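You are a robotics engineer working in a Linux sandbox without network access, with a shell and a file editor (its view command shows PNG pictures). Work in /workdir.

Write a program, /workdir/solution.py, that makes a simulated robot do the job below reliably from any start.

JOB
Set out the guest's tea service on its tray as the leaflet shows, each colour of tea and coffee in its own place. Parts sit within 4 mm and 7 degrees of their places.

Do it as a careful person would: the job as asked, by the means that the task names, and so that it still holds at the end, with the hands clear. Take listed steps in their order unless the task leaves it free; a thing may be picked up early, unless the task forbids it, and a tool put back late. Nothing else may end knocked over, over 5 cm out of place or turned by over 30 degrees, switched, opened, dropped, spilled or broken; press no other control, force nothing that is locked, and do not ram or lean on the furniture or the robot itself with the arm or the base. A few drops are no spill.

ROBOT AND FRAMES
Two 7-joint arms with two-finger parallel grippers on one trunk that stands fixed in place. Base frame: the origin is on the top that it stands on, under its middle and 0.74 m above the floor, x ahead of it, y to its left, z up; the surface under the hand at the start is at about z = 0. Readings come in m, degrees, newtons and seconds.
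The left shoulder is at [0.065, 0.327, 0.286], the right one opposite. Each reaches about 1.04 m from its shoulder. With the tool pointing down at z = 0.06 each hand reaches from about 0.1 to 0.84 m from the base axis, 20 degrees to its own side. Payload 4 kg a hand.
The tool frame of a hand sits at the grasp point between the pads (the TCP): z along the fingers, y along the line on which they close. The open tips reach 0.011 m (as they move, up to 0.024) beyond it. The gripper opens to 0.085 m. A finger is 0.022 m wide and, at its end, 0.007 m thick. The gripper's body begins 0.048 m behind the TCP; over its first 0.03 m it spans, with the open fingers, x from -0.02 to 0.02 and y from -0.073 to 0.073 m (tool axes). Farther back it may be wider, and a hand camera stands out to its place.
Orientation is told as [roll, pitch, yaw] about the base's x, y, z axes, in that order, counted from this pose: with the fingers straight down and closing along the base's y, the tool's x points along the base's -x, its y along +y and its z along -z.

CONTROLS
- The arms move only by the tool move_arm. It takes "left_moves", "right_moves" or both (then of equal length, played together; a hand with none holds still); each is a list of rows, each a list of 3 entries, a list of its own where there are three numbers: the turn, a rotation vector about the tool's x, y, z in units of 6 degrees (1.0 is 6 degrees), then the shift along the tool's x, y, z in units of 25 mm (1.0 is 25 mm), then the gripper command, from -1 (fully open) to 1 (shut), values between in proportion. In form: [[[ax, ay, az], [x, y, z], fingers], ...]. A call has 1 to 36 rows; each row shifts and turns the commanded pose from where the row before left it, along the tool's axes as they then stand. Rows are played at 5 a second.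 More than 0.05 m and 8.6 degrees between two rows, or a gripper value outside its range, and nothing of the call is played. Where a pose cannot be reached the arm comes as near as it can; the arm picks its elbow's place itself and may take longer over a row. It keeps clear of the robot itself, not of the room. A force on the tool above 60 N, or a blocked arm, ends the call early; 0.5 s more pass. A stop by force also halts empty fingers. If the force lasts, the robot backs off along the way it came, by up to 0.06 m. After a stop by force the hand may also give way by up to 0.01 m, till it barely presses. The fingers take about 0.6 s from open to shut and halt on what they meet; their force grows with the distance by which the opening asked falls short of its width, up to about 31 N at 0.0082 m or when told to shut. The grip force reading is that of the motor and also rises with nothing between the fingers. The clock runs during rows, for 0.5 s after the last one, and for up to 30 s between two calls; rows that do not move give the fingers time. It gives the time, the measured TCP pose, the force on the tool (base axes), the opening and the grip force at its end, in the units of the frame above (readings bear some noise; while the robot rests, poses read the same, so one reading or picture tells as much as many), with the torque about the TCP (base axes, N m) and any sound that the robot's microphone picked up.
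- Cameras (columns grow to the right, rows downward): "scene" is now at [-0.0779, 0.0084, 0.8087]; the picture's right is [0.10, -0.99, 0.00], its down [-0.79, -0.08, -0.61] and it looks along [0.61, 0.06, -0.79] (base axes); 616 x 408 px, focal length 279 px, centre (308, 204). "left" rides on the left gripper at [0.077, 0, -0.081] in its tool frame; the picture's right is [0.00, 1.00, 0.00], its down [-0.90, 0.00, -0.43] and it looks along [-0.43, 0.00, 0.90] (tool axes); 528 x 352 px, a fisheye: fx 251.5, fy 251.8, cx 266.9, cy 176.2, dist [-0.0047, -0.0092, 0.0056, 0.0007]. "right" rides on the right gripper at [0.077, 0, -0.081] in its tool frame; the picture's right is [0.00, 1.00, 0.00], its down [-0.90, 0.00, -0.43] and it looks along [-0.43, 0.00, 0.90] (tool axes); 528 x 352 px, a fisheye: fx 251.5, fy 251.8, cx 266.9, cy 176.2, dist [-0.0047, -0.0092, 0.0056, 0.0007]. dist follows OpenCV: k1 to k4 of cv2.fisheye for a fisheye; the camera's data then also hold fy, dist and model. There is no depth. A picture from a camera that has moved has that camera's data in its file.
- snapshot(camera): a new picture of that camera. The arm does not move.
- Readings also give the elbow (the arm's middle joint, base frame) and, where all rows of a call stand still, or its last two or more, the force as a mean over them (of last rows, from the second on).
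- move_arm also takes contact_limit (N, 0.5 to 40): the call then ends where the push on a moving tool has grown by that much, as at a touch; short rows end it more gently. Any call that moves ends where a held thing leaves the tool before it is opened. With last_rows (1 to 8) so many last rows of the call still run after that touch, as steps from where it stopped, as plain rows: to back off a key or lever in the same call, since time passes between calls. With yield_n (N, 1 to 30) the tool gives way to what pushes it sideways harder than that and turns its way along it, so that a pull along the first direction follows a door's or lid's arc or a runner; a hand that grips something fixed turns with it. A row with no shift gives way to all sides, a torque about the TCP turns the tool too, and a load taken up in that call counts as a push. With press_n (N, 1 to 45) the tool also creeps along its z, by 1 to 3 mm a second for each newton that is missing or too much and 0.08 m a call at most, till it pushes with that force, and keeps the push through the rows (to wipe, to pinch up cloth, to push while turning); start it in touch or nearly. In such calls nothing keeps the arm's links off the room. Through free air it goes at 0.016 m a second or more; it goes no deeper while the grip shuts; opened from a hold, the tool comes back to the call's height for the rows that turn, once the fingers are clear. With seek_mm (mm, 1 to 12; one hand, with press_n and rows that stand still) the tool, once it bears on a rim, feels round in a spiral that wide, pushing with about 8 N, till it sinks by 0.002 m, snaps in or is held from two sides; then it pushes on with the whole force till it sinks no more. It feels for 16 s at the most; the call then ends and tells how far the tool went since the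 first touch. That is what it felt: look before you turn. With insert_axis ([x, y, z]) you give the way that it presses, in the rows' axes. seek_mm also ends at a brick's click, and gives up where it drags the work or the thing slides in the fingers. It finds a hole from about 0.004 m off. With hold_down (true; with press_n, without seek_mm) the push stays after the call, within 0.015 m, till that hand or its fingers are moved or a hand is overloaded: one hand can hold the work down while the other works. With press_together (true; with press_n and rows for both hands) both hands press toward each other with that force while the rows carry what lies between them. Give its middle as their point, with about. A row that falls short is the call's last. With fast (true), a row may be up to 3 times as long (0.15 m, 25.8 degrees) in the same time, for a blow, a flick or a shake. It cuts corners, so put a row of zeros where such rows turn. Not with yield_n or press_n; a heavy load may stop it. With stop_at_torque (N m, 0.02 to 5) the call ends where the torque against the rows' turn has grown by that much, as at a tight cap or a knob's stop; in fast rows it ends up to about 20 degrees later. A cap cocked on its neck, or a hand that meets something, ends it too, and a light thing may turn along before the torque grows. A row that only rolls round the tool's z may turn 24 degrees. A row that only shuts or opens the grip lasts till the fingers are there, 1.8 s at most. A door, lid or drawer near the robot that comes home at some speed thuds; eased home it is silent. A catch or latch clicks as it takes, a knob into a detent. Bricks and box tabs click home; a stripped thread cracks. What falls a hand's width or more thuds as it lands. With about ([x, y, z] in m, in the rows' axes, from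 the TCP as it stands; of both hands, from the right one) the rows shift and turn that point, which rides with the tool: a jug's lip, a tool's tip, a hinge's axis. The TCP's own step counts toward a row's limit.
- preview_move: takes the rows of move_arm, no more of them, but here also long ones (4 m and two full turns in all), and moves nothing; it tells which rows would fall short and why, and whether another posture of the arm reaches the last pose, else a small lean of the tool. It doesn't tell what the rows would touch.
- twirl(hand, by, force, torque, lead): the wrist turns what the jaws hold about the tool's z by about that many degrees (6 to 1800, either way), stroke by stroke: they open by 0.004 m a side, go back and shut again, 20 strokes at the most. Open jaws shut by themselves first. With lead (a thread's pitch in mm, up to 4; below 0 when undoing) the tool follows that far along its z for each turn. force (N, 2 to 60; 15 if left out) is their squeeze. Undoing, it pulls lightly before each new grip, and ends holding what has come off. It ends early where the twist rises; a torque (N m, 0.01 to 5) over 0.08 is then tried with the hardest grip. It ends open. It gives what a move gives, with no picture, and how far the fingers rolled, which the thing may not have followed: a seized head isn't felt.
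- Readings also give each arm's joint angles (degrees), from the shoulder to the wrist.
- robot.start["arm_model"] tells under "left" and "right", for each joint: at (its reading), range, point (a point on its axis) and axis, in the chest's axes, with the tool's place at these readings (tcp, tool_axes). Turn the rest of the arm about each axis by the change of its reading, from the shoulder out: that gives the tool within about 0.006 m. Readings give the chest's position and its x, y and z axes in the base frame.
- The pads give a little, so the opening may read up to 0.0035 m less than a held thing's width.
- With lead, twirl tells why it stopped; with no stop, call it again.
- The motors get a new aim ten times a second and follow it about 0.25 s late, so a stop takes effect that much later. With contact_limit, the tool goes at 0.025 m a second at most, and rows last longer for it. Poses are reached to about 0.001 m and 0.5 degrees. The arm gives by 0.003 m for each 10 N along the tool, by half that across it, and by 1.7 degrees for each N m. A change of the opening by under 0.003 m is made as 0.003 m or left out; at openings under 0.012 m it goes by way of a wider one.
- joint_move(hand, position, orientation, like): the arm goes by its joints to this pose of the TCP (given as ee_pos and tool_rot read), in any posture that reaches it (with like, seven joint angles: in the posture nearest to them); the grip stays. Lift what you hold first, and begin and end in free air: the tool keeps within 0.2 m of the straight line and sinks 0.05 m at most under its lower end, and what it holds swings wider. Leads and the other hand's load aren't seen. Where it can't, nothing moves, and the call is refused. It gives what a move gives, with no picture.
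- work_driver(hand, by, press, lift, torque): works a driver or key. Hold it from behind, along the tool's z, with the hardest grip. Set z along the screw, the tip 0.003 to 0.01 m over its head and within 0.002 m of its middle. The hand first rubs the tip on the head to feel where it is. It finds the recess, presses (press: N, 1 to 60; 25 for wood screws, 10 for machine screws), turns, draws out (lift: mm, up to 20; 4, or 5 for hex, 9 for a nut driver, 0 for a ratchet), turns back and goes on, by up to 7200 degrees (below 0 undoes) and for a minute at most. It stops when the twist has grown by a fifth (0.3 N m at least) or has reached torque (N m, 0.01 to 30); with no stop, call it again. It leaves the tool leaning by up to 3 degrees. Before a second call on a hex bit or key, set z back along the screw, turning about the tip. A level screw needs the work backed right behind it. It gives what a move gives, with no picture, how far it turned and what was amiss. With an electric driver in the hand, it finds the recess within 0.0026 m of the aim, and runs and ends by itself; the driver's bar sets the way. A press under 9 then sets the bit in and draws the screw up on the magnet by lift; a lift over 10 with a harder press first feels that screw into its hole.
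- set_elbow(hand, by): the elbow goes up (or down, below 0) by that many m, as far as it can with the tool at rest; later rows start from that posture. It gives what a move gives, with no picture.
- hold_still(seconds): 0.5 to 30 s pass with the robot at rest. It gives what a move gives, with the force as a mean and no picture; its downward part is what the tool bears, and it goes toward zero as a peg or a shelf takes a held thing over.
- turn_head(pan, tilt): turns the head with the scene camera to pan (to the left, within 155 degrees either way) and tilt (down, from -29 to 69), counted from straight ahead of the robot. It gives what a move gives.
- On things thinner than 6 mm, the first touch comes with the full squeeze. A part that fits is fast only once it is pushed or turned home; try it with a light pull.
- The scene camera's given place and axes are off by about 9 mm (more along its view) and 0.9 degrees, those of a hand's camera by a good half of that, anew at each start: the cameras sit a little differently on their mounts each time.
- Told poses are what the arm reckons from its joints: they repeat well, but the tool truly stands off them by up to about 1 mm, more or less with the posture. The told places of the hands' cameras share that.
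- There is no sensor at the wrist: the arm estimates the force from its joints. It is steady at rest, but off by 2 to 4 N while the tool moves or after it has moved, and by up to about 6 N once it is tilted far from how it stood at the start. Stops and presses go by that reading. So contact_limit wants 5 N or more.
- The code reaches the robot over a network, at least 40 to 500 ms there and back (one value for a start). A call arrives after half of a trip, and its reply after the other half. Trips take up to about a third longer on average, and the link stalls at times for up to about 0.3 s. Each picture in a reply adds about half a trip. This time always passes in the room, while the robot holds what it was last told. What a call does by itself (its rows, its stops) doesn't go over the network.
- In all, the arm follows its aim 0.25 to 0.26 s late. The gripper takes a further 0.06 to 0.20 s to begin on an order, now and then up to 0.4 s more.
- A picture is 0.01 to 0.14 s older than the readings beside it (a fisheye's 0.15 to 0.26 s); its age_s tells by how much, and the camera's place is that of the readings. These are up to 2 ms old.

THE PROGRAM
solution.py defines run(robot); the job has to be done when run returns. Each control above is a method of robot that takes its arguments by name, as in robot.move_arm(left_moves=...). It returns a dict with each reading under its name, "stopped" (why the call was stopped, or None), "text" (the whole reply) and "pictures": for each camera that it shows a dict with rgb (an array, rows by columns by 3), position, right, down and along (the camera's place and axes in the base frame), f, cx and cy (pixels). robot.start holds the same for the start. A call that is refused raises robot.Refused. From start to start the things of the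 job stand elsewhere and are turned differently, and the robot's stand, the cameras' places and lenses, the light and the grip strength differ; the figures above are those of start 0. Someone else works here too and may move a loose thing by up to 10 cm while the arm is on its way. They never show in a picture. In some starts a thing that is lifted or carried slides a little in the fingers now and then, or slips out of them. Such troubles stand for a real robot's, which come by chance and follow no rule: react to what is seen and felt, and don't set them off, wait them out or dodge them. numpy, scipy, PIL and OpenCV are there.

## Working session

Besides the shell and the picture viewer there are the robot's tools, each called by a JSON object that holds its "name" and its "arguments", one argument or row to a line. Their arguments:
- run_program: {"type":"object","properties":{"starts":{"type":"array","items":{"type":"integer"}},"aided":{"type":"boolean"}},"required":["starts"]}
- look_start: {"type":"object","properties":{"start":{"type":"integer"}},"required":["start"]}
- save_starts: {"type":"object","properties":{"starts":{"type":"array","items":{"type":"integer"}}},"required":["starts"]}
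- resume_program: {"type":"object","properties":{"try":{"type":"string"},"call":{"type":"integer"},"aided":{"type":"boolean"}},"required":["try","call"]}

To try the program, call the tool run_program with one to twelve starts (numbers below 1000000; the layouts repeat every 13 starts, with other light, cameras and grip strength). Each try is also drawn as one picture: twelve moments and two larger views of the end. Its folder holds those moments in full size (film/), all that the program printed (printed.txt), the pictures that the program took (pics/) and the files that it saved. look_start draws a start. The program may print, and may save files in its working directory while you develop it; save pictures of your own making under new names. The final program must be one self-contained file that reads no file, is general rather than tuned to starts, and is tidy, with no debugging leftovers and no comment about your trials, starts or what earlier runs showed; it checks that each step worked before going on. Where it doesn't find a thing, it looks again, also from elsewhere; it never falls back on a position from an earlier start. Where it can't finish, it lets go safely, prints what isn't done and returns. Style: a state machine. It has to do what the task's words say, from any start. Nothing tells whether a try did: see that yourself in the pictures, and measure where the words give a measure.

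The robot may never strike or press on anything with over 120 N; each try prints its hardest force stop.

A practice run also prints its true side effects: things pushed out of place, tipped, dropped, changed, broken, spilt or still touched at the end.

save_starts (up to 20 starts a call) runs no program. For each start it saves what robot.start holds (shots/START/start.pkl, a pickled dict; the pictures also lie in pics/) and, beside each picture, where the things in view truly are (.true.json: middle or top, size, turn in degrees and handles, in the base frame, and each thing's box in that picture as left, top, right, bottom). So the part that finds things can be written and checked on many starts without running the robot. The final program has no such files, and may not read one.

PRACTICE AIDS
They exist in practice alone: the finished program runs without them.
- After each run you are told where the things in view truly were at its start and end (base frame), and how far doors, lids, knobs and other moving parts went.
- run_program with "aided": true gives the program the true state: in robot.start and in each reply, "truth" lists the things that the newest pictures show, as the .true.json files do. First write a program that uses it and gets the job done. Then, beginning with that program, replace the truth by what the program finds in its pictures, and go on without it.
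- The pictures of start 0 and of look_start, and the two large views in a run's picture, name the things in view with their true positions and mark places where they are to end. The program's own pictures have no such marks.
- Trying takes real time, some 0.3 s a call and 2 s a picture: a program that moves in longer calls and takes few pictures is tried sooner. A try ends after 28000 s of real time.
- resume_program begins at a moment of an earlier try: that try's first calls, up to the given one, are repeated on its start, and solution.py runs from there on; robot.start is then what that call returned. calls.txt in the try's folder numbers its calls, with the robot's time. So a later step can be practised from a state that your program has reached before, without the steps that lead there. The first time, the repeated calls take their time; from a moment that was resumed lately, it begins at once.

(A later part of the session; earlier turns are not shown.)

```bash
cd /workdir && cat src/h_job.py
```

```text
# --------------------------------------------------------------------------- the job

LOOKOUTS = [(0.53, 0.25, 0), (0.53, -0.1, 0), (0.53, 0.55, 0), (0.53, -0.45, 0)]
SURVEY_SPOTS = [(-0.03, 0.28), (-0.11, 0.37), (0.11, 0.34), (0.12, 0.0),
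                (0.11, -0.37), (0.13, -0.5), (0.0, -0.27), (-0.17, -0.35)]
FAR_SPOTS = [(-0.32, 0.33), (-0.32, -0.3), (-0.22, -0.56)]
SURVEY_SIDES = (180, 130, 230, 100, 260, 180)
NUDGES = [(0, 0), (0.8, 0), (-0.7, 0), (0.3, 0.6), (0.3, -0.6), (1.6, 0), (-1.5, 0), (1.2, 0.7), (1.2, -0.7),
          (-0.8, 0.7), (-0.8, -0.7), (2.6, 0), (-2.6, 0)]
HEADROOM = 10 * MM
EASY = 8.0


class State(Enum):
    FIND_TRAY = auto()
    SURVEY = auto()
    SEARCH = auto()
    STUDY = auto()
    CHOOSE = auto()
    DETOUR = auto()
    APPROACH = auto()
    GRASP = auto()
    CARRY = auto()
    AIM = auto()
    FOLLOW_TRAY = auto()
    SEAT = auto()
    SQUARE_UP = auto()
    RELEASE = auto()
    VERIFY = auto()
    RECOVER = auto()
    INSPECT = auto()
    FINISH = auto()
    DONE = auto()


class Job:
    """The state machine: each state is the method of its name, and returns the state that follows."""

    def __init__(self, robot):
        self.rig = Rig(robot)
        self.arms = [Arm(self.rig, side) for side in ("right", "left")]
        self.arm = None             # the arm in use; the other one is parked
        self.tray = self.table = None
        self.loose = []             # the parts that are not yet in place
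        self.seated = {}            # the places that are filled, each with its part
        self.bystanders = []        # things that are no part of the job
        self.last_seen = []         # spots from which a part has gone
        self.setbacks = []          # poses of the tool at which a move has failed
        self.subject = None         # the part that needs a closer look or a detour
        self.plan = None
        self.held = None            # the pose of the held part in the tool's frame
        self.target = None          # the tool's pose that seats it
        self.misses = 0             # how often it has not gone in
        self.tries = Counter()

    def run(self):
        state = State.FIND_TRAY
        while state is not State.DONE:
            try:
                state = getattr(self, state.name.lower())()
            except Exception as trouble:
                print(f"{state.name.lower()}: {trouble}")
                state = State.RECOVER if self.may_try("recover", 30) else State.FINISH

    # ---- what is known

    def may_try(self, what, most):
        self.tries[what] += 1
        return self.tries[what] <= most

    def things(self):
        return [*self.loose, *self.seated.values(), *self.bystanders]

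    def shapes(self, but=None):
        return [thing.shape for thing in self.things() if thing is not but]

    def around(self, point, but=None):
        """The shapes that may hide something at the point."""
        return [(solid, pose) for solid, pose in [*self.shapes(but), *self.table.holders.values()]
                if np.linalg.norm(pose(solid.middle) - point) < solid.reach + 0.11]

    def covers(self, thing):
        """The shapes that may hide the part."""
        return self.around(thing.middle, but=thing) + [(TRAY.walls, self.tray)] * self.table.on_tray(thing.middle)

    def obstacles(self, but=None):
        return Obstacles(self.table.shapes + self.shapes(but), self.table.clutter, self.setbacks)

    def open_places(self):
        return [place for place in LEAFLET_STEPS if place not in self.seated]

    def goals(self, place):
        return [place.on(self.tray) @ turned for turned in place.kind.turns]

    def spots(self, thing):
        return free_spots(thing, self.table, self.shapes(but=thing))

    def stands(self, thing, spots):
        """Poses in which the part can stand for the time being; a plate needs its holder or a slot for that."""
        kind, holders = thing.kind, self.table.holders
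        if not kind.thin:
            return standing_on(spots, kind)
        poses = [holders[kind][1] @ turned for turned in kind.turns if kind in holders]
        if kind in DIVIDERS and abs(thing.pose.R[2, 1]) > 0.3:
            poses += on_end(kind, self.tray)
        return poses

    def missing(self):
        kinds = Counter(place.kind for place in self.open_places()) - Counter(thing.kind for thing in self.loose)
        return list(kinds.elements())

    def lose(self, thing, where=None):
        self.loose.remove(thing)
        self.last_seen.append(thing.middle if where is None else where)

    def gone(self, thing, views):
        """Whether the views show that the part is no longer where it was."""
        others = self.covers(thing)
        if evidence(thing.kind, thing.pose, views, others)[2] < 0.6:
            return False
        fit = align(thing.kind.solid, thing.pose, views, (3, 3, 3, 0, 0, 0), (6, 3, 1.5), others)
        return merit(thing.kind, fit.pose, views, others) < 0.25

    def measure(self, thing, views, favour=1.12, more=()):
        """The part as the views show it near where it was, or None; in doubt, a part at its place sits in it."""
        if self.table.on_tray(thing.middle):
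            self.refit_tray(thing.middle, views, self.shapes())
        others, place = self.covers(thing), self.open_places()[0]
        fits = [settle(thing.kind, thing.pose, views, self.table, others, (8, 4, 2.5, 1.5, 1.5)), *more]
        if thing.kind is place.kind and np.linalg.norm((thing.pose.p - place.on(self.tray).p)[:2]) < 0.015:
            fits += seated(place, self.tray, views, others, favour)
        if thing.kind.lying and not (thing.kind.thin or thing.studied):
            fits += rivals(thing, views, self.table, others)
        seen = likeliest(fits)
        return seen if seen.merit > 0.32 else None

    def find(self, views, near=None):
        """Adds the missing parts that the views show; the next one may already sit in its place."""
        unmet = [kind for kind in BYSTANDERS if all(thing.kind is not kind for thing in self.bystanders)]
        for thing in detect(self.missing() + unmet, views, self.table, self.things(), near):
            (self.bystanders if thing.kind in BYSTANDERS else self.loose).append(thing)
            if thing.kind.thin and thing.upright and not self.table.on_tray(thing.middle):
                self.table.holders[thing.kind] = HOLDER, thing.pose
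        place = self.open_places()[0]
        if self.tries[place] and place.kind in self.missing():
            self.loose += seated(place, self.tray, views, self.around(place.on(self.tray).p) + [(TRAY.walls, self.tray)])

    def refit_tray(self, point, views, others):
        """Fits the tray to the views around a point; tells whether they show it there."""
        others = [(solid, pose) for solid, pose in others if np.linalg.norm(pose.p - self.tray.p) < 0.3]
        fit = align(TRAY, self.tray, views, (3, 3, 0, 0, 0, 0.1), (5, 3, 1.5, 1.5), others, pivot=point, focus=point)
        if fit.support > 0.3:
            self.move_tray(fit.pose)
        return fit.support > 0.3

    def move_tray(self, pose):
        """Notes a new pose of the tray, and of everything that goes with it."""
        shift, self.tray = pose @ self.tray.inverse, pose
        if self.table:
            for thing in self.things():
                if self.table.on_tray(thing.middle):
                    thing.pose = shift @ thing.pose
            if self.plan and self.table.on_tray(self.plan.goal.p):
                self.plan.goal = shift @ self.plan.goal
            self.table.tray = pose

    # ---- moving the empty hand

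    def use(self, arm):
        if self.arm not in (None, arm):
            self.travel(self.arm.home)
        self.arm = arm

    def travel(self, goal):
        """Rises until the swing to above goal is clear, swings there and comes down."""
        arm = self.arm
        obstacles = self.obstacles() if self.table else Obstacles([])
        for height in (0.2, 0.25, 0.3, 0.35, 0.4):
            if arm.pose.p[2] < height - 0.01:
                arm.go(arm.raised(arm.aimed, height), pace=0.04, rest=0)
            over = arm.raised(goal, height)
            sweep = arm.sweep(over)
            if sweep and all(obstacles.clear(hand(85), pose, 0.035) for pose in sweep):
                arm.swing(over)
                if arm.off(goal) > 4 * MM:
                    arm.go(goal, pace=0.04, rest=2)
                return
        raise Trouble(f"there is no free way for the {arm.side} hand")

    def look_at(self, target, distance, sides):
        """Pictures of the target from each of the sides that the arm in use can reach."""
        views = []
        for side in sides:
            pose = viewpoint(self.arm, target, distance, side)
            if pose is not None and all(view.tool.apart(pose, [CAMERA]) > 0.015 for view in views):
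                self.travel(pose)
                views.append(self.arm.look())
        return views

    def arm_for(self, point):
        return self.arms[int(point[1] > -0.02)]

    # ---- states: looking

    def find_tray(self):
        """Parks the arms, then looks for the tray from high up, from one lookout after the other."""
        for arm in self.arms:
            arm.go(arm.raised(arm.aimed, 0.36))
            arm.swing(arm.home)
        for spread, lookout in itertools.product((20, 180), np.array(LOOKOUTS)):
            self.use(self.arm_for(lookout))
            for view in self.look_at(lookout, 0.44, (180,)):
                score, pose = seek_tray([view], level(*lookout), (0.16, 0.32), spread)
                fit = align(TRAY, pose, [view], (20, 20, 0, 0, 0, 5))
                if score > 0.42 and fit.support > 0.5:
                    self.tray = fit.pose
                    return State.SURVEY
        print("The tray was not found.")
        return State.FINISH

    def survey_with(self, arm, side):
        """Pictures of the tray, and pictures of the arm's half of the table."""
        self.use(arm)
        outward = (self.tray.p - arm.chain.shoulder) * [1, 1, 0]
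        middle = self.tray.p - unit(outward) * np.clip(np.linalg.norm(outward) - 0.62, 0, 0.12)
        of_tray, around = self.look_at(middle + EZ * 0.01, 0.28, (90, 180, 270)), []
        for spot in SURVEY_SPOTS + FAR_SPOTS * (self.table is not None):
            if self.arm_for(self.tray([*spot, 0])) is arm:
                around += self.look_at(self.tray([*spot, 0]), 0.32, (side,))
        if self.arm_for(self.tray.p + EY * 0.1) is arm:
            around += self.look_at(self.tray([-0.1, 0, 0.1]), 0.3, (180,))
        return of_tray, around

    def calibrate_camera(self, arm, of_tray, around):
        """Finds how the arm's camera truly sits, and its colour cast; the first camera also fixes the tray's pose."""
        known = any(other.calibrated for other in self.arms)
        tray = self.tray if known else seek_tray(of_tray, self.tray, (0.05, 0.05), 6)[1]
        mount, fit = calibrate(of_tray + around, arm.mount, tray, known)
        if fit.support > 0.7:
            arm.mount, arm.cast, arm.calibrated = mount, colour_cast(of_tray, fit.pose), True
            self.move_tray(fit.pose)
            for view in of_tray + around:
                view.cast = arm.cast

    def survey(self):
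        """Looks over the whole table, each time from another side, and finds the parts that are not yet in place."""
        if not self.may_try("survey", len(SURVEY_SIDES)):
            return State.FINISH
        arms = sorted(self.arms, key=lambda arm: arm is self.arm_for(self.tray.p + EY * 0.1))
        pictures = [(arm, *self.survey_with(arm, SURVEY_SIDES[self.tries["survey"] - 1])) for arm in arms]
        views = []
        for arm, of_tray, around in reversed(pictures):
            if of_tray and not arm.calibrated:
                self.calibrate_camera(arm, of_tray, around)
            views += (of_tray + around) * arm.calibrated
        if len(views) < 5:
            raise Trouble("the hand cameras do not show the tray")
        first = self.table is None
        if first:
            self.table = Table(self.tray, views)
        earlier, self.loose, self.last_seen = self.loose, [], []
        self.find(views)
        for thing in earlier:
            if (thing.kind in self.missing() and not any(overlap(thing, other) for other in self.things())
                    and not self.gone(thing, views)):
                self.loose.append(thing)
        self.table.map_clutter(views, self.things())
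        return State.SURVEY if first and self.missing() else State.CHOOSE

    def search(self):
        """Looks again where something has gone from its spot."""
        spot = self.last_seen.pop() * [1, 1, 0]
        self.use(self.arm_for(spot))
        views = self.look_at(spot, 0.28, (110, 250, 180))
        for thing in list(self.loose):
            if np.linalg.norm((thing.middle - spot)[:2]) < 0.13 and self.gone(thing, views):
                self.loose.remove(thing)
        self.find(views, near=spot)
        return State.CHOOSE

    def study(self):
        """Measures an awkward part, and what stands around it, from all sides."""
        thing = self.subject
        self.use(self.arm_for(thing.middle))
        views = self.look_at(thing.middle, 0.22, (60, 120, 180, 240, 300))
        if thing.kind.body:
            thing.pose = with_handle(thing.pose, views)
        for other in self.loose + self.bystanders:
            if other is not thing and clearance(thing.middle[None], [other.shape], 0.08) < 0.08:
                other.pose = (self.measure(other, views) or other).pose
        seen = self.measure(thing, views, more=tumbled(thing.kind, thing.middle, views, self.table, self.covers(thing)))
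        if seen is None:
            self.lose(thing)
        else:
            thing.pose = right_way_up(thing.kind, seen.pose, views) if thing.kind.thin and seen.fallen else seen.pose
            thing.studied = True
        return State.CHOOSE

    def inspect(self):
        """Looks over the finished tray; what has left its place is sought and set in again."""
        self.use(self.arm_for(self.tray.p))
        views = self.look_at(self.tray.p, 0.28, (110, 250, 180))
        for place, thing in list(self.seated.items()):
            if place.kind not in DIVIDERS and self.gone(thing, views):
                del self.seated[place]
                self.last_seen.append(thing.middle)
        return State.CHOOSE if self.open_places() and self.may_try("inspect", 2) else State.FINISH

    # ---- states: planning

    def cheapest(self, choices, limit=np.inf):
        """The best plan among the choices: each a part, its goals, their place and an extra cost."""
        best = None
        for thing, goals, place, extra in choices:
            arms = {arm: extra + 0.5 * (arm is not self.arm) for arm in self.arms if arm.calibrated}
            best = plan_move(thing, goals, place, arms, self.obstacles(but=thing), best.cost if best else limit) or best
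        return best

    def choose(self):
        """Plans the leaflet's next step."""
        if not self.open_places():
            return State.INSPECT
        place = self.open_places()[0]
        for thing in self.loose:
            if place.holds(thing, self.tray):
                self.loose.remove(thing)
                self.seated[place] = thing
                return State.CHOOSE
        if self.last_seen:
            return State.SEARCH
        things = [thing for thing in self.loose if thing.kind is place.kind]
        if not things:
            return State.SURVEY
        if not self.may_try(place, 30):
            return State.FINISH
        things = [thing for thing in self.loose if self.table.on_tray(thing.middle) and (
            thing.kind is place.kind or np.linalg.norm(thing.middle - place.on(self.tray).p) < 0.07)] or things
        self.plan = self.cheapest([(thing, self.goals(place), place, 0) for thing in things
                                   if thing.kind is place.kind and thing.upright], EASY)
        if self.plan and (self.tries[place] == 1 or self.plan.thing.studied):
            return State.APPROACH
        self.subject = self.plan.thing if self.plan else min(
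            things, key=lambda thing: (thing.kind is place.kind, self.tries[thing, "no way"], thing.pose.tilt))
        return State.DETOUR if self.subject.studied else State.STUDY

    def layovers(self, thing, spots, extra):
        """Choices of laying a fallen part anew, each with the cost of standing it up from there."""
        arms, obstacles = {arm: 0 for arm in self.arms if arm.calibrated}, self.obstacles(but=thing)
        for spot in spots:
            for pose in lying_on([spot], thing.kind):
                laid = Thing(thing.kind, pose)
                after = plan_move(laid, self.stands(laid, [spot]), None, arms, obstacles, 24)
                if after:
                    yield thing, [pose], None, after.cost + extra

    def clearings(self, thing):
        """Choices of setting aside a part that stands close to this one."""
        skin = thing.pose(thing.kind.solid.skin)
        for other in self.loose:
            if other is not thing and not other.kind.thin and clearance(skin, [other.shape]) < 0.025:
                yield other, standing_on(self.spots(other), other.kind), None, 25

    def detour(self):
        """Plans for an awkward part: a harder move to its place, standing it elsewhere, laying it anew, or making room."""
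        thing, place = self.subject, self.open_places()[0]
        spots, again = self.spots(thing), 20 * self.tries[thing.kind, "set aside"]
        aside = 3 + again if thing.upright or thing.kind.thin else 0 if thing.fallen else again
        choices = [(thing, self.stands(thing, spots), None, aside)]
        if thing.kind is place.kind and (thing.kind.thin or not thing.fallen):
            choices.append((thing, self.goals(place), place, 0 if thing.upright or thing.kind.thin else 8))
        self.plan = self.cheapest(choices, 11) or self.cheapest(
            [*choices, *self.layovers(thing, spots * thing.fallen, 2 + again), *self.clearings(thing)])
        if self.plan is None:
            thing.studied = False
            if self.may_try((thing, "no way"), 2):
                return State.CHOOSE
            print(f"No way was found to move the {thing.kind.name}.")
            return State.FINISH
        return State.APPROACH

    # ---- states: moving one part

    def approach(self):
        """Hovers over the part and measures it from two sides."""
        plan, arm, thing = self.plan, self.plan.arm, self.plan.thing
        self.use(arm)
        if arm.asked < FULL_OPEN:
            arm.open_to(FULL_OPEN)
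        hovers = hover_route(arm, thing.pose @ plan.grip, self.obstacles())
        self.travel(hovers[0])
        views = [arm.look()]
        arm.go(hovers[1], rest=2)
        views.append(arm.look())
        for other in list(self.loose):
            if other is not thing and np.linalg.norm(other.middle - thing.middle) < 0.17 and self.gone(other, views):
                self.lose(other)
        seen = self.measure(thing, views)
        if seen is None:
            self.lose(thing)
        if self.last_seen:
            return State.CHOOSE
        moved = np.linalg.norm(seen.middle - thing.middle) > 7 * MM or angle_between(seen.pose.R[:, 2], thing.pose.R[:, 2]) > 8
        thing.pose, thing.studied = seen.pose, thing.studied and not moved
        if moved or not stances_at(arm, [thing.pose], plan.grip, plan.hold, self.obstacles(but=thing), PICK_GAPS):
            return State.CHOOSE
        tool, height, arm.asked = thing.pose @ plan.grip, hovers[2].p[2], plan.taking * MM
        arm.go(arm.raised(way_out(tool, height), height), rest=0)
        arm.go(way_out(tool, tool.p[2] + 0.04), pace=0.02)
        return State.GRASP

    def grasp(self):
        """Comes down around the part, makes sure that it is still there, and closes the jaws."""
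        plan, arm, thing = self.plan, self.arm, self.plan.thing
        hold, tool = plan.hold, thing.pose @ plan.grip
        if arm.feel(tool.p + EZ * 3 * MM * hold.feel, 4 * MM) < 2 * MM and not self.gone(thing, [arm.look()]):
            if hold.feel:
                rise = arm.feel(tool.p - EZ * 4 * MM, 0.8 * MM, TOUCH - 1) - 3 * MM
                thing.pose, tool = thing.pose.shifted(EZ * rise * (rise > -2.5 * MM)), tool.shifted(EZ * rise)
                arm.go(tool)
            if arm.close_on(hold.width * MM, hold.squeeze * MM):
                self.held = tool.shifted(tool.R @ (tool.inverse(arm.pose.p) * [1, 0, 1])).inverse @ thing.pose
                self.misses = 0
                return State.CARRY
            arm.open_to(plan.taking * MM)
        self.setbacks.append(tool)
        arm.go(way_out(arm.aimed, tool.p[2] + LIFT))
        self.lose(thing)
        return State.CHOOSE

    def carry(self):
        """Lifts the part a little, rights it if it leans, and brings it over its goal on a low way."""
        plan, arm, solid = self.plan, self.arm, self.plan.thing.kind.solid
        loads, obstacles = [(hand(round(arm.opening / MM)), Pose()), (solid, self.held)], self.obstacles(but=plan.thing)
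        lifted = arm.aimed.shifted(EZ * 0.012)
        guided = plan.thing.kind.thin or self.table.on_tray(lifted.p)
        arm.go(lifted if guided else roomiest(lifted, obstacles, loads), pace=0.006, rest=0)
        part = arm.aimed @ self.held
        righted = arm.aimed.turned(unit(np.cross(part.R[:, 2], EZ)) * np.radians(part.tilt), part(solid.middle))
        if 5 < part.tilt < 35 and all(obstacles.clear(load, righted @ held, 2 * MM) for load, held in loads):
            arm.go(righted, rest=0)
        over = plan.goal.shifted(EZ * (plan.entry + HEADROOM)) @ self.held.inverse
        arm.go(*carrying_route(arm, over, obstacles, loads), pace=0.015, rest=2)
        if abs(arm.joints[2]) > 15 and not links_clear(arm, arm.joints, obstacles):
            arm.lift_elbow()
        return State.AIM

    def aim(self):
        """Finds the tool's pose that puts the held part at its goal, from a picture of both."""
        plan, arm, thing = self.plan, self.arm, self.plan.thing
        if not arm.holding:
            raise Trouble(f"the {thing.kind.name} has slipped out")
        view = arm.look()
        before, self.held = self.held, in_hand(thing, self.held, view, keen=self.misses == 1)
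        slid = self.held.apart(before, thing.kind.solid.skin) > 5 * MM
        awkward = reach_cost(arm, plan.goal @ self.held.inverse, self.obstacles(but=thing))[0] == np.inf
        if (slid or awkward) and self.may_try((thing, "slid"), 5):
            return self.replan(plan.place)
        others = self.shapes(but=thing) + [(thing.kind.solid, arm.pose @ self.held)]
        if plan.place and not self.refit_tray(plan.goal.p, [view], others) and self.may_try((plan.place, "tray"), 1):
            return State.FOLLOW_TRAY
        across, (along_pads, across_pads) = unit(arm.aimed.R[:, 1] * [1, 1, 0]), NUDGES[self.misses]
        self.target = plan.goal.shifted((np.cross(across, EZ) * along_pads + across * across_pads) * MM) @ self.held.inverse
        return State.SEAT

    def replan(self, place):
        """Plans anew for the part in the hand: to its place if the grip still allows that, else to a free spot."""
        plan, thing = self.plan, self.plan.thing
        obstacles, spots = self.obstacles(but=thing), self.spots(thing)
        if place:
            choices = [(self.goals(place), place)]
        else:
            choices = [([plan.goal], None)]
        lying = [pose @ turned for pose in lying_on(spots, thing.kind) for turned in thing.kind.turns]
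        choices += [(self.stands(thing, spots), None), ([thing.pose, *lying], None)]
        for goals, place in choices:
            changed = plan_put(plan, self.held, goals, place, obstacles)
            if changed:
                self.plan = changed
                return State.CARRY
        raise Trouble(f"there is nowhere to put the {thing.kind.name}")

    def follow_tray(self):
        """Looks for the tray from higher up, since it does not show where it stood."""
        arm, thing = self.arm, self.plan.thing
        arm.go(arm.raised(arm.aimed, arm.pose.p[2] + 0.12), rest=2)
        view = arm.look()
        fit = align(TRAY, seek_tray([view], self.tray, (0.11, 0.11), 30)[1], [view], (8, 8, 0, 0, 0, 3),
                    others=[(thing.kind.solid, arm.pose @ self.held)])
        if fit.support > 0.35 and fit.pose.apart(self.tray, TRAY.skin) > 4 * MM:
            self.move_tray(fit.pose)
        return self.replan(self.plan.place)

    def seat(self):
        """Lowers the part until it touches, and checks by the height that it has gone in."""
        plan, arm, target = self.plan, self.arm, self.target
        over = target.shifted(EZ * (plan.entry + HEADROOM))
        beyond = 0 if plan.drop > MM else 4 * MM
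        arm.go(over, pace=0.01)
        arm.feel(target.p - EZ * beyond, 1.2 * MM)
        short = arm.pose.p[2] - max(target.p[2], min((plan.goal @ plan.grip).p[2], target.p[2] + 2.5 * MM))
        if 2.5 * MM < short < plan.leeway:
            arm.feel(arm.aimed.p - EZ * (short + beyond), 1.2 * MM, 2 * TOUCH)
        if short < plan.leeway or not arm.holding:
            return State.RELEASE
        arm.go(over, pace=0.008, rest=2)
        self.misses += 1
        if self.misses == len(NUDGES):
            raise Trouble(f"the {plan.thing.kind.name} does not go in")
        return State.SQUARE_UP if plan.place and plan.place.kind in DIVIDERS else State.AIM

    def square_up(self):
        """Presses a divider level on the tray's deck: caught by one end, it may have swung in the jaws."""
        arm = self.arm
        high = arm.aimed.shifted(EZ * 0.02)
        flat = self.target.shifted(self.tray.R @ [0, -BOX[1], REAR_DECK - self.plan.place.at[2]] * MM)
        arm.go(high, flat.at_height(high.p[2]), flat.shifted(EZ * 0.025), pace=0.015)
        lower = arm.feel(flat.p - EZ * 5 * MM, 1.2 * MM, 2 * TOUCH) - 5 * MM
        if abs(lower) > 2.5 * MM:
            self.held = arm.aimed.inverse @ (arm.aimed @ self.held).shifted(-EZ * lower)
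        return State.CARRY

    def release(self):
        """Lets go and backs off."""
        plan, arm = self.plan, self.arm
        arm.open_to(plan.leaving * MM, rest=3)
        self.held = None
        self.tries[plan.thing.kind, "set aside"] = 0 if plan.place else self.tries[plan.thing.kind, "set aside"] + 1
        plan.thing.pose, plan.thing.studied = plan.goal.shifted(-EZ * plan.drop), False
        tool = arm.aimed
        arm.go(way_out(tool, tool.p[2] + 0.02), pace=0.008, rest=0)
        arm.go(way_out(tool, tool.p[2] + 0.055), rest=0)
        arm.open_to(FULL_OPEN, rest=3)
        return State.VERIFY

    def verify(self):
        """Checks in a picture that the part has come to stand where it should."""
        plan, thing = self.plan, self.plan.thing
        seen = self.measure(thing, [self.arm.look()], favour=1.26)
        if seen and (plan.place is None or plan.place.holds(seen, self.tray)):
            thing.pose = seen.pose
            return State.CHOOSE
        self.subject = thing
        return State.STUDY

    # ---- states: when something has gone wrong, and the end

    def let_go(self):
        """Sets down what the hand still holds right where it is, and backs off."""
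        arm = self.arm
        while arm.holding and arm.pose.p[2] > 0 and arm.feel(arm.aimed.p - EZ * 0.05, 2 * MM) < 2 * MM:
            pass
        self.lose(self.plan.thing, (arm.pose @ self.held).p)
        self.held = None
        arm.open_to(self.plan.taking * MM, rest=3)
        arm.go(arm.raised(arm.aimed, arm.pose.p[2] + LIFT), pace=0.015)

    def recover(self):
        """Puts back what is still in the hand; what has slipped out is sought where the hand stood."""
        if self.table is None:
            return State.FIND_TRAY if self.may_try("start", 3) else State.FINISH
        if self.plan:
            self.setbacks += [self.plan.thing.pose @ self.plan.grip, self.plan.goal @ self.plan.grip]
        if self.held is None:
            return State.CHOOSE
        if self.arm.holding and self.may_try((self.plan.thing, "put back"), 2):
            self.plan, self.misses = replace(self.plan, goal=self.plan.thing.pose, place=None), 0
            return self.replan(None)
        self.let_go()
        return State.CHOOSE

    def finish(self):
        """Frees and parks the hands, and tells what is not done."""
        for place in self.open_places():
            print(f"Not done: the {place.kind.name} is not in its place.")
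        try:
            if self.held is not None:
                self.let_go()
            if self.arm is not None:
                self.travel(self.arm.home)
        except Trouble as trouble:
            print(f"finish: {trouble}")
        return State.DONE


def run(robot):
    Job(robot).run()
```

```bash
cd /workdir && cat src/f_finding.py
```

```text
# --------------------------------------------------------------------------- the table and what stands on it

CELL = 3 * MM
TILE = 0.05
TABLE_HUE = Hue((0.055, -0.085), (0.08, -0.125), 0.02)
MAT_HUE = Hue((-0.11, 0.11), (-0.16, 0.15), 0.025)


def tints(views, points, hue, blur=1.0, bridge=1):
    """For each view and point: how like the hue the picture is there, and how much that view counts.

    Gaps in the colour of up to bridge pixels are filled."""
    likeness, weights = [], []
    for view in views:
        at = view.cells(view.project(points))
        filled = cv2.morphologyEx(view.likeness(hue), cv2.MORPH_CLOSE, np.ones((bridge, bridge), np.uint8))
        likeness.append(cv2.GaussianBlur(filled, (0, 0), blur)[at])
        weights.append(np.float32(~view.blocked[at] / np.linalg.norm(points - view.eye, axis=1) ** 2))
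    return np.array(likeness), np.array(weights)


def mean_tint(views, points, hue, blur=1.0, bridge=1):
    likeness, weights = tints(views, points, hue, blur, bridge)
    return (likeness * weights).sum(axis=0) / (weights.sum(axis=0) + 1)


def clearance(points, shapes, enough=0.03):
    """The least distance from the points to the shapes (pairs of solid and pose), up to enough."""
    least = enough
    for solid, pose in shapes:
        near = points[np.linalg.norm(points - pose(solid.middle), axis=1) < solid.reach + least]
        if len(near):
            least = min(least, solid.distance(pose.inverse(near)).min())
    return least


class Table:
    """What stays put: the top, the tray, the mats, the leaflet, and things that are no part of the job."""

    def __init__(self, tray, views):
        self.tray = tray
        self.frame = tray @ Pose([-0.45, -0.7, 0])
        self.size = (250, 440)
        self.cells = self.frame(np.array(list(np.ndindex(*self.size, 1))) * CELL)
        self.leaflet = self.find_leaflet(views)
        self.mats = self.find_mats(views)
        self.holders = {}
        taken = self.under([(TRAY, tray), *self.mats], 6 * MM)
        bare = self.opened(mean_tint(views, self.cells, TABLE_HUE) > 0.5) | taken
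        labels, _ = ndimage.label(bare)
        self.top = np.zeros(self.size, bool)
        self.top[ndimage.find_objects(labels)[labels[self.index(tray.p)] - 1]] = True
        local = self.leaflet.inverse(self.cells)
        self.behind_leaflet = ((local[:, 2] < 0) & (np.abs(local[:, 1]) < 0.216)).reshape(self.size)
        self.clutter = np.zeros((0, 3))

    def index(self, points):
        at = np.round(self.frame.inverse(points)[..., :2] / CELL).astype(int)
        return at[..., 0].clip(0, self.size[0] - 1), at[..., 1].clip(0, self.size[1] - 1)

    def opened(self, mask, size=3):
        return ndimage.binary_opening(mask.reshape(self.size), np.ones((size, size)))

    def under(self, shapes, margin):
        """The cells that the shapes stand over."""
        mask = np.zeros(self.size, np.uint8)
        for solid, pose in shapes:
            cv2.fillConvexPoly(mask, cv2.convexHull(np.c_[self.index(pose(solid.skin))[::-1]].astype(np.int32)), 1)
        return ndimage.distance_transform_edt(mask == 0) * CELL <= margin

    def find_leaflet(self, views):
        shifts, best = grid(0.07, 0.1, 4 * MM), []
        for yaw in np.arange(-12, 12.1, 1.2):
            pose = self.tray @ Pose([-0.19, 0, 8 * MM], about(EZ, yaw) @ about(EY, 59))
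            fits, seen = np.sum([agreement(LEAFLET, pose, view, shifts, 80) for view in views], axis=0)
            score = fits / (seen + 0.2)
            best.append((score.max(), pose.shifted(shifts[score.argmax()])))
        score, pose = max(best, key=lambda pair: pair[0])
        if score < 0.2:
            raise Trouble("the leaflet's stand was not found")
        return align(LEAFLET, pose, views, (10, 10, 0, 0, 0, 3)).pose

    def find_mats(self, views):
        labels, count = ndimage.label(self.opened(mean_tint(views, self.cells + EZ * MAT, MAT_HUE) > 0.4))
        patches = [self.cells[labels.ravel() == label] for label in range(1, count + 1)]
        mats = []
        for side in (-1, 1):
            own = [patch for patch in patches
                   if len(patch) > 150 and 0.15 < side * self.tray.inverse(patch.mean(axis=0))[1] < 0.46]
            if own:
                centre, size, yaw = cv2.minAreaRect(np.vstack(own)[:, :2].astype(np.float32))
                x, y = (np.array(size) + CELL) / 2 / MM
                mats.append((Solid(Block((-x, -y, 0), (x, y, MAT / MM))), level(*centre, 0, yaw)))
        return mats

    def map_clutter(self, views, things):
        """Notes where things stand that are no part of the job, from the colour of the top."""
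        bare = np.zeros(len(self.cells), bool)
        for hue, z in ((TABLE_HUE, 0.0), (MAT_HUE, MAT)):
            likeness, weights = tints(views, self.cells + EZ * z, hue)
            bare |= ((likeness > 0.3) & (weights > 0)).any(axis=0)
        known = self.under([(TRAY, self.tray), *self.mats, *(thing.shape for thing in things)], 12 * MM)
        strange = (~bare & (weights > 0).any(axis=0)).reshape(self.size) & ~known & ~self.behind_leaflet
        strange = self.opened(strange & ndimage.binary_erosion(self.top, iterations=5), 5)
        spread = np.indices(self.size).sum(axis=0) % 2 == 0
        self.clutter = np.vstack([self.cells[(strange & spread).ravel()] + EZ * z for z in (0.02, 0.04, 0.06, 0.08)])

    def inside_mat(self, points):
        """How far the points lie inside a mat's border; below zero outside."""
        return np.max([np.full(len(points), -1.0)] + [(mat.pieces[0].half - np.abs(pose.inverse(points)))[:, :2].min(axis=1)
                                                      for mat, pose in self.mats], axis=0)

    def on_tray(self, point):
        return bool((np.abs(self.tray.inverse(point)) < TRAY.pieces[0].half)[:2].all())

    def supports(self, points):
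        """The lowest and the highest level at which a part may stand at each of the points."""
        local, inside = self.tray.inverse(points), self.inside_mat(points)
        deck = np.max([(np.abs(local - piece.middle) < piece.half)[:, :2].all(axis=1) * 2 * piece.half[2]
                       for piece in TRAY.pieces], axis=0)
        return np.c_[np.where(deck > 0, 7.5 * MM, MAT * (inside > 6 * MM)), np.maximum(deck, MAT * (inside > -0.02))]

    @property
    def shapes(self):
        return [(TRAY, self.tray), (LEAFLET_STAND, self.leaflet), *self.mats, *self.holders.values()]


# --------------------------------------------------------------------------- finding the parts

def best_views(views, point, most=3):
    """The views that show a point best, each with a weight."""
    weighed = [(view.eye[2] ** 0.5 / np.linalg.norm(view.eye - point) ** 2.5, view) for view in views
               if view.sees(point + grid(0.02, 0.02, 0.02)).mean() > 0.3]
    weighed = sorted(weighed, key=lambda pair: -pair[0])[:most]
    return [(weight / weighed[0][0], view) for weight, view in weighed]


def edge_fits(solid, pose, view, others=()):
    """How well each visible point of the outline lies on an edge of the picture, from -1 to 1."""
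    points, tangents = visible_outline(solid, pose, view, others)
    if len(points) < 3:
        return np.zeros(0)
    pixels, normals, _ = view.trace(points, tangents)
    return (view.flow[view.cells(pixels)] * doubled(normals)).sum(axis=1)


def evidence(kind, pose, views, others=()):
    """How well the pictures bear out the part at this pose: its edges, its colour, and how much of it shows."""
    edges = colour = shown = tinted = 0.0
    for weight, view in best_views(views, pose(kind.solid.middle)):
        fits = edge_fits(kind.solid, pose, view, others)
        share = weight / len(kind.solid.outline(pose.inverse(view.eye))[0])
        edges, shown = edges + share * fits.sum(), shown + share * len(fits)
        core = pose(kind.solid.core)
        core = core[unhidden(core, view, others)]
        colour += weight * view.likeness(kind.hue, view.cells(view.project(core))).sum()
        tinted += weight * len(core)
    return edges / (shown + 0.05), colour / (tinted + 2), shown


def merit(kind, pose, views, others=()):
    """One figure for the evidence. Colour counts less with a cup, whose inside may lie in deep shade."""
    edges, colour, shown = evidence(kind, pose, views, others)
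    return edges * min(1.0, (0.8 if kind.body else 0.5) + colour / 0.7) if shown > 0.2 else 0.0


def judged(kind, fit, views, others, favour):
    """The part at a fitted pose, its figures scaled by how likely such a pose is: the more upright the likelier."""
    score, favour = merit(kind, fit.pose, views, others), favour * (1 - fit.pose.tilt / 2500)
    return Thing(kind, fit.pose, favour * score, favour * (score + fit.support))


def likeliest(things):
    return max(things, key=lambda thing: thing.rank)


def stances(kind, fallen):
    """The ways a part may be turned, standing or lying."""
    step = np.degrees(4.5 * MM / kind.solid.reach)
    on_end = np.arange(0, 360 / kind.fold, step) if kind.fold > 1 else [0]
    if fallen:
        return [about(EZ, yaw) @ about(EY, tilt) @ about(EZ, 90) for tilt in kind.lying
                for yaw in (np.arange(0, 360, 1.4 * step) if tilt < 180 else on_end)]
    return [about(EZ, yaw) for yaw in on_end]


def rest_height(solid, R):
    return -(solid.skin @ R[2]).min()


def resting(kind, spots, turns):
    """The part's poses on each of the spots, turned to each of the given axes."""
    return [Pose(spot - R @ kind.solid.middle * [1, 1, 0] + EZ * rest_height(kind.body or kind.solid, R), R)
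            for spot in spots for R in turns]


def suspects(kind, fallen, cells, views, table):
    """The poses at which the part's outline and colour best match the pictures, best first."""
    body, turns = kind.body or kind.solid, stances(kind, fallen)
    if kind.thin and not fallen:
        cells = cells[table.inside_mat(cells) > 0.01]
    if not turns or not len(cells):
        return []
    floors = table.supports(cells)
    height = rest_height(body, turns[0]) + body.core.mean(axis=0) @ turns[0][2]
    middles = cells + EZ * (floors.mean(axis=1) + height)[:, None]
    tint = mean_tint(views, middles, kind.hue, blur=2.0, bridge={CARTON: 21, BOTTLE: 1 + 44 * fallen}.get(body, 1))
    chosen = np.flatnonzero(tint > 0.18)
    keys = np.floor(cells[chosen, :2] / TILE) @ [1000, 1]
    tiles = sorted((chosen[keys == key] for key in np.unique(keys)), key=lambda tile: -np.sort(tint[tile])[-30:].sum())
    found = []
    for tile in tiles[:200 if len(turns) == 1 else 20]:
        twice = tile[floors[tile, 1] > floors[tile, 0]]
        spots = np.vstack([cells[tile] + EZ * floors[tile, :1], cells[twice] + EZ * floors[twice, 1:]])
        centre, seeing, best = spots.mean(axis=0), best_views(views, middles[tile].mean(axis=0)), []
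        for R in turns:
            pose = Pose(centre - R @ body.middle * [1, 1, 0] + EZ * rest_height(body, R), R)
            total, shown = np.zeros(len(spots)), 0.25
            for weight, view in seeing:
                fits, seen = agreement(body, pose, view, spots - centre, most=50)
                total, shown = total + weight * fits, shown + weight * seen
            score = total / shown + 0.2 * tint[np.r_[tile, twice]]
            best.append((score.max(), pose.shifted(spots[score.argmax()] - centre)))
        found += sorted(best, key=lambda pair: -pair[0])[:3 if fallen else 1]
    return [pose for _, pose in sorted(found, key=lambda pair: -pair[0])]


def with_handle(pose, views):
    """Turns a cup about its axis to where the pictures show its handle: by its edges, and as white beside the cup."""
    def score(turned):
        total = 0.0
        for view in views:
            rod = turned(HANDLE.pieces[0].points)
            rod = rod[unhidden(rod + 0.1 * unit(rod - view.eye), view, [(CUP_BODY, pose)])]
            total += (edge_fits(HANDLE, turned, view, [(CUP_BODY, pose)]) - 0.2).sum()
            total += 0.6 * (view.likeness(WHITE, view.cells(view.project(rod))) - 0.5).sum()
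        return total

    turns = [pose @ Pose(R=about(EZ, spin)) for spin in range(0, 360, 5)]
    return max((turned for turned in turns if turned(HANDLE.skin)[:, 2].min() > -6 * MM), key=score, default=pose)


def right_way_up(kind, pose, views):
    """Turns a plate top for foot, unless its notch or print already lies where the pictures show edges on its face."""
    def edges(choice):
        return sum(np.linalg.norm(view.flow[view.cells(view.project(choice(np.array(kind.sign) * MM)))], axis=1).sum()
                   for view in views if view.sees(pose(kind.solid.core)).all())

    return max((pose, pose @ Pose(2 * kind.solid.middle, about(EX, 180))), key=edges)


def afloat(solid, pose, table):
    """How far the part's lowest point lies over the levels at which it may rest there, or under them."""
    skin = pose(solid.skin)
    lowest = skin[skin[:, 2].argmin()]
    low, high = table.supports(lowest[None])[0]
    return lowest[2] - np.clip(lowest[2], low, low if 5 < pose.tilt < 35 and not table.on_tray(lowest) else high)


def nearest_rest(kind, R):
    """The axes nearest to R with which the part rests on a level top."""
    axis, tilts = R[:, 2], (0, *kind.lying)
    if kind.fold > 1:
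        axis, tilts = max([*R.T, *-R.T], key=lambda side: side[2]), (0,)
    tilt = angle_between(axis, EZ)
    return about(unit(np.cross(EZ, axis)), min(tilts, key=lambda rest: abs(rest - tilt)) - tilt) @ R


def settle(kind, pose, views, table, others=(), spans=(4, 2.5, 1.5, 1.5)):
    """Fits a part to the pictures: at rest on the level under it, unless another pose is clearly better."""
    solid, middle = kind.solid, pose(kind.solid.middle)
    views = [view for _, view in best_views(views, middle)]
    floors, spin = table.supports(middle[None])[0], 6 if kind.fold else 0
    flats = resting(kind, [np.r_[middle[:2], floor] for floor in set(floors)], [nearest_rest(kind, pose.R)])
    if solid is CARTON and views:
        shifts = grid(0.012, 0.012, 0.002)
        flats += [flat.shifted(shifts[sum(agreement(solid, flat, view, shifts)[0] for view in views).argmax()])
                  for flat in flats]
    starts, fits = [pose], []
    for flat in flats:
        fit = align(solid, flat, views, (6, 6, 0, 0, 0, 8 if 35 < flat.tilt < 145 else spin), spans, others)
        fits.append(judged(kind, fit, views, others, 1.06))
    if pose.tilt < 35 and floors[0] < floors[1] and not kind.thin:
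        flat = likeliest(fits).pose
        for yaw in range(0, 360, 45):
            astride = flat.turned(about(EZ, yaw) @ EX * (floors[1] - floors[0]) / solid.reach * 0.7, flat(solid.middle))
            astride = astride.at_height(floors[0] + rest_height(solid, astride.R))
            starts.append(align(solid, astride, views, (6, 6, 0, 0, 0, 0), spans, others).pose)
    for start in starts:
        fit = align(solid, start, views, (6, 6, 4, 10, 10, spin), spans if start is pose else spans[-3:], others, start.R)
        gap = afloat(solid, fit.pose, table) / MM
        off_rest = max(angle_between(fit.pose.R[:, 2], flats[0].R[:, 2]), angle_between(fit.pose.R[2], flats[0].R[2]))
        if abs(gap) > 3.5 or off_rest > 4:
            fits.append(judged(kind, fit, views, others, np.interp(gap, (-12, -2, 2, 10), (0.65, 1, 1, 0.88))))
    return likeliest(fits)


def follow_up(kind, pose, views, table, others):
    """The part fitted from a suspect pose: a list of one, or of none if the pictures do not bear it out at all."""
    if kind.body:
        seeing = [view for _, view in best_views(views, pose.p)]
        pose = with_handle(align(kind.body, pose, seeing, (6, 6, 3, 4, 4, 0), axes=pose.R).pose, seeing)
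    return [settle(kind, pose, views, table, others)] if merit(kind, pose, views, others) > 0.15 else []


def rivals(thing, views, table, others):
    """Fits of the part about where it was seen, but resting another way up."""
    def differs(pose):
        return angle_between(pose.R[:, 2], thing.pose.R[:, 2]) > 30

    cells, fits = table.cells[np.linalg.norm((table.cells - thing.middle)[:, :2], axis=1) < 0.02], []
    for fallen in (False, True):
        for pose in list(filter(differs, suspects(thing.kind, fallen, cells, views, table)))[:4]:
            fits += follow_up(thing.kind, pose, views, table, others)
    return [fit for fit in fits if differs(fit.pose)]


@lru_cache(maxsize=None)
def attitudes(kind):
    """Axes that are spread evenly over all the ways in which the part can be turned."""
    step = min(np.degrees(9 * MM / kind.solid.reach), 15)
    return [about(EZ, yaw) @ about(EY, tilt) @ about(EZ, spin) for tilt in np.arange(step / 2, 180, step)
            for yaw in np.arange(0, 360, step / np.sin(np.radians(tilt)))
            for spin in (np.arange(0, 360 / kind.fold, step) if kind.fold > 1 else [0])]


def tumbled(kind, point, views, table, others):
    """Fits of a part near the point, however it may lean."""
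    body, seeing = kind.body or kind.solid, [view for _, view in best_views(views, point)]
    if not seeing:
        return []
    soft, ray = [view.softened() for view in seeing], unit(point - seeing[0].eye)
    deep = np.vstack([grid(3 * MM, 3 * MM, 3 * MM) + ray * depth * MM for depth in range(-24, 25, 4)])
    poses = [Pose(point - R @ body.middle, R) for R in attitudes(kind)]
    for looks, shifts, keep in ((soft[:1], grid(0.016, 0.016, 0.004), 80), (soft, deep, 16)):
        scores = [sum(agreement(body, pose, view, shifts, 50)[0] for view in looks) for pose in poses]
        poses = [poses[i].shifted(shifts[scores[i].argmax()]) for i in np.argsort(-np.max(scores, axis=1))[:keep]]
    fits = [align(body, pose, seeing, (6, 6, 6, 10, 10, 10 * (kind.fold > 1)), (6, 4, 2.5, 1.5), others, pose.R)
            for pose in poses]
    return [thing for fit in sorted(fits, key=lambda fit: -fit.support)[:3]
            for thing in follow_up(kind, fit.pose, views, table, others)]


def seated(place, tray, views, others, favour=1.12):
    """The part with its foot in its place, where it may lean a little: a list of one, if the pictures show it there."""
    kind, fits = place.kind, []
    views = [view for _, view in best_views(views, place.on(tray).p)]
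    for lean in (0, -2.5, 2.5) if kind is WELCOME else (0,):
        start = place.on(tray) @ Pose(R=about(EX, lean))
        slack = (1.2, 1.2, 0.3, 1.5, 1.5, {0: 0, 2: 0.5}.get(kind.fold, 4))
        fit = align(kind.solid, start, views, slack, (5, 3, 1.5, 1.5), others, pivot=start.p)
        fits.append(judged(kind, fit, views, others, favour))
    return [likeliest(fits)] if likeliest(fits).merit > 0.35 * favour else []


def overlap(thing, other):
    """Whether two parts claim the same room."""
    apart = np.linalg.norm(thing.middle - other.middle)
    return apart < 0.015 or apart < 0.15 and any(
        clearance(a.pose(np.vstack([a.kind.solid.core, a.kind.solid.skin])), [b.shape]) < -1.2 * MM - 0.04 * apart
        for a, b in ((thing, other), (other, thing)))


def detect(wanted, views, table, known, near=None):
    """Looks in the views for the wanted parts (a list of kinds), clear of the known ones: standing, lying, then leaning."""
    found, guesses = [], []
    for fallen, leaning, enough in ((False, False, 0.52), (True, False, 0.4), (True, True, 0.45)):
        missing = list(wanted)
        for thing in found:
            missing.remove(thing.kind)
        free = ndimage.binary_dilation(table.top, iterations=2) & ~table.behind_leaflet
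        cells = table.cells[(free & ~table.under([thing.shape for thing in known + found], 0)).ravel()]
        if near is not None:
            cells = cells[np.linalg.norm((cells - near)[:, :2], axis=1) < 0.16]
        for kind in dict.fromkeys(missing):
            for pose in suspects(kind, fallen, cells, views, table)[:1 if leaning else 2 * missing.count(kind) + 3]:
                others = [thing.shape for thing in known + found if np.linalg.norm(thing.pose.p - pose.p) < 0.15]
                if leaning:
                    guesses += tumbled(kind, pose(kind.solid.middle), views, table, others)
                else:
                    guesses += follow_up(kind, pose, views, table, others)
        for guess in sorted(guesses, key=lambda thing: -thing.rank):
            if guess.merit > enough and guess.kind in missing and not any(overlap(guess, other) for other in known + found):
                missing.remove(guess.kind)
                found.append(guess)
    return found


def in_hand(thing, held, view, keen):
    """The held part's pose in the tool's frame, from a picture.

    The part may have slid along the pads or swung about the line between them; keen takes any sign of that.
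    A heavy part that was picked up from its side is likely to have swung."""
    kind, solid, pose, closing = thing.kind, thing.kind.solid, view.tool @ held, view.tool.R[:, 1]
    endwise = abs(closing @ pose.R[:, 2]) > 0.7
    upright = view.tool.R[:, 2] if endwise else pose.R[:, 2]
    axes, spin = np.c_[np.cross(closing, upright), closing, upright], 3 * (kind.fold == 1 and not endwise)
    most_doubt = 0.08 if thing.fallen and kind in (COFFEE_CUP, WATER) else 1.0

    def fitted(start, slack):
        fit = align(solid, start, [view], slack, (5, 3, 1.5, 1.5), axes=axes, pivot=start(solid.middle * EZ))
        return merit(kind, fit.pose, [view]) + 0.1 * np.log(fit.count + 1), fit.pose

    if kind.thin and abs(closing @ pose.R[:, 1]) > 0.7:
        return held
    steady = fitted(pose, (1.0, 0.5, 0, 0, 0, spin))
    shifts, starts = grid(0.014, 0.014, 0.002)[:, :2] @ view.tool.R[:, ::2].T, [pose]
    for swing in range(-60, 61, 4):
        swung = pose.turned(closing * np.radians(swing), view.tool(EZ * 0.01))
        fits, seen = agreement(solid, swung, view, shifts)
        starts.append(swung.shifted(shifts[(fits / (seen + 0.4) - 3 * np.linalg.norm(shifts, axis=1)).argmax()]))
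    choices = [(steady[0] + 0.06 * (not keen), steady[1])]
    for start in starts:
        score, slid = fitted(start, (3, 0.4, 4, 0, 6, spin))
        moved = slid.apart(pose, solid.core)
        choices.append((score - min(6 * moved + (moved / 0.035) ** 2, most_doubt), slid))
    return view.tool.inverse @ max(choices, key=lambda pair: pair[0])[1]
```

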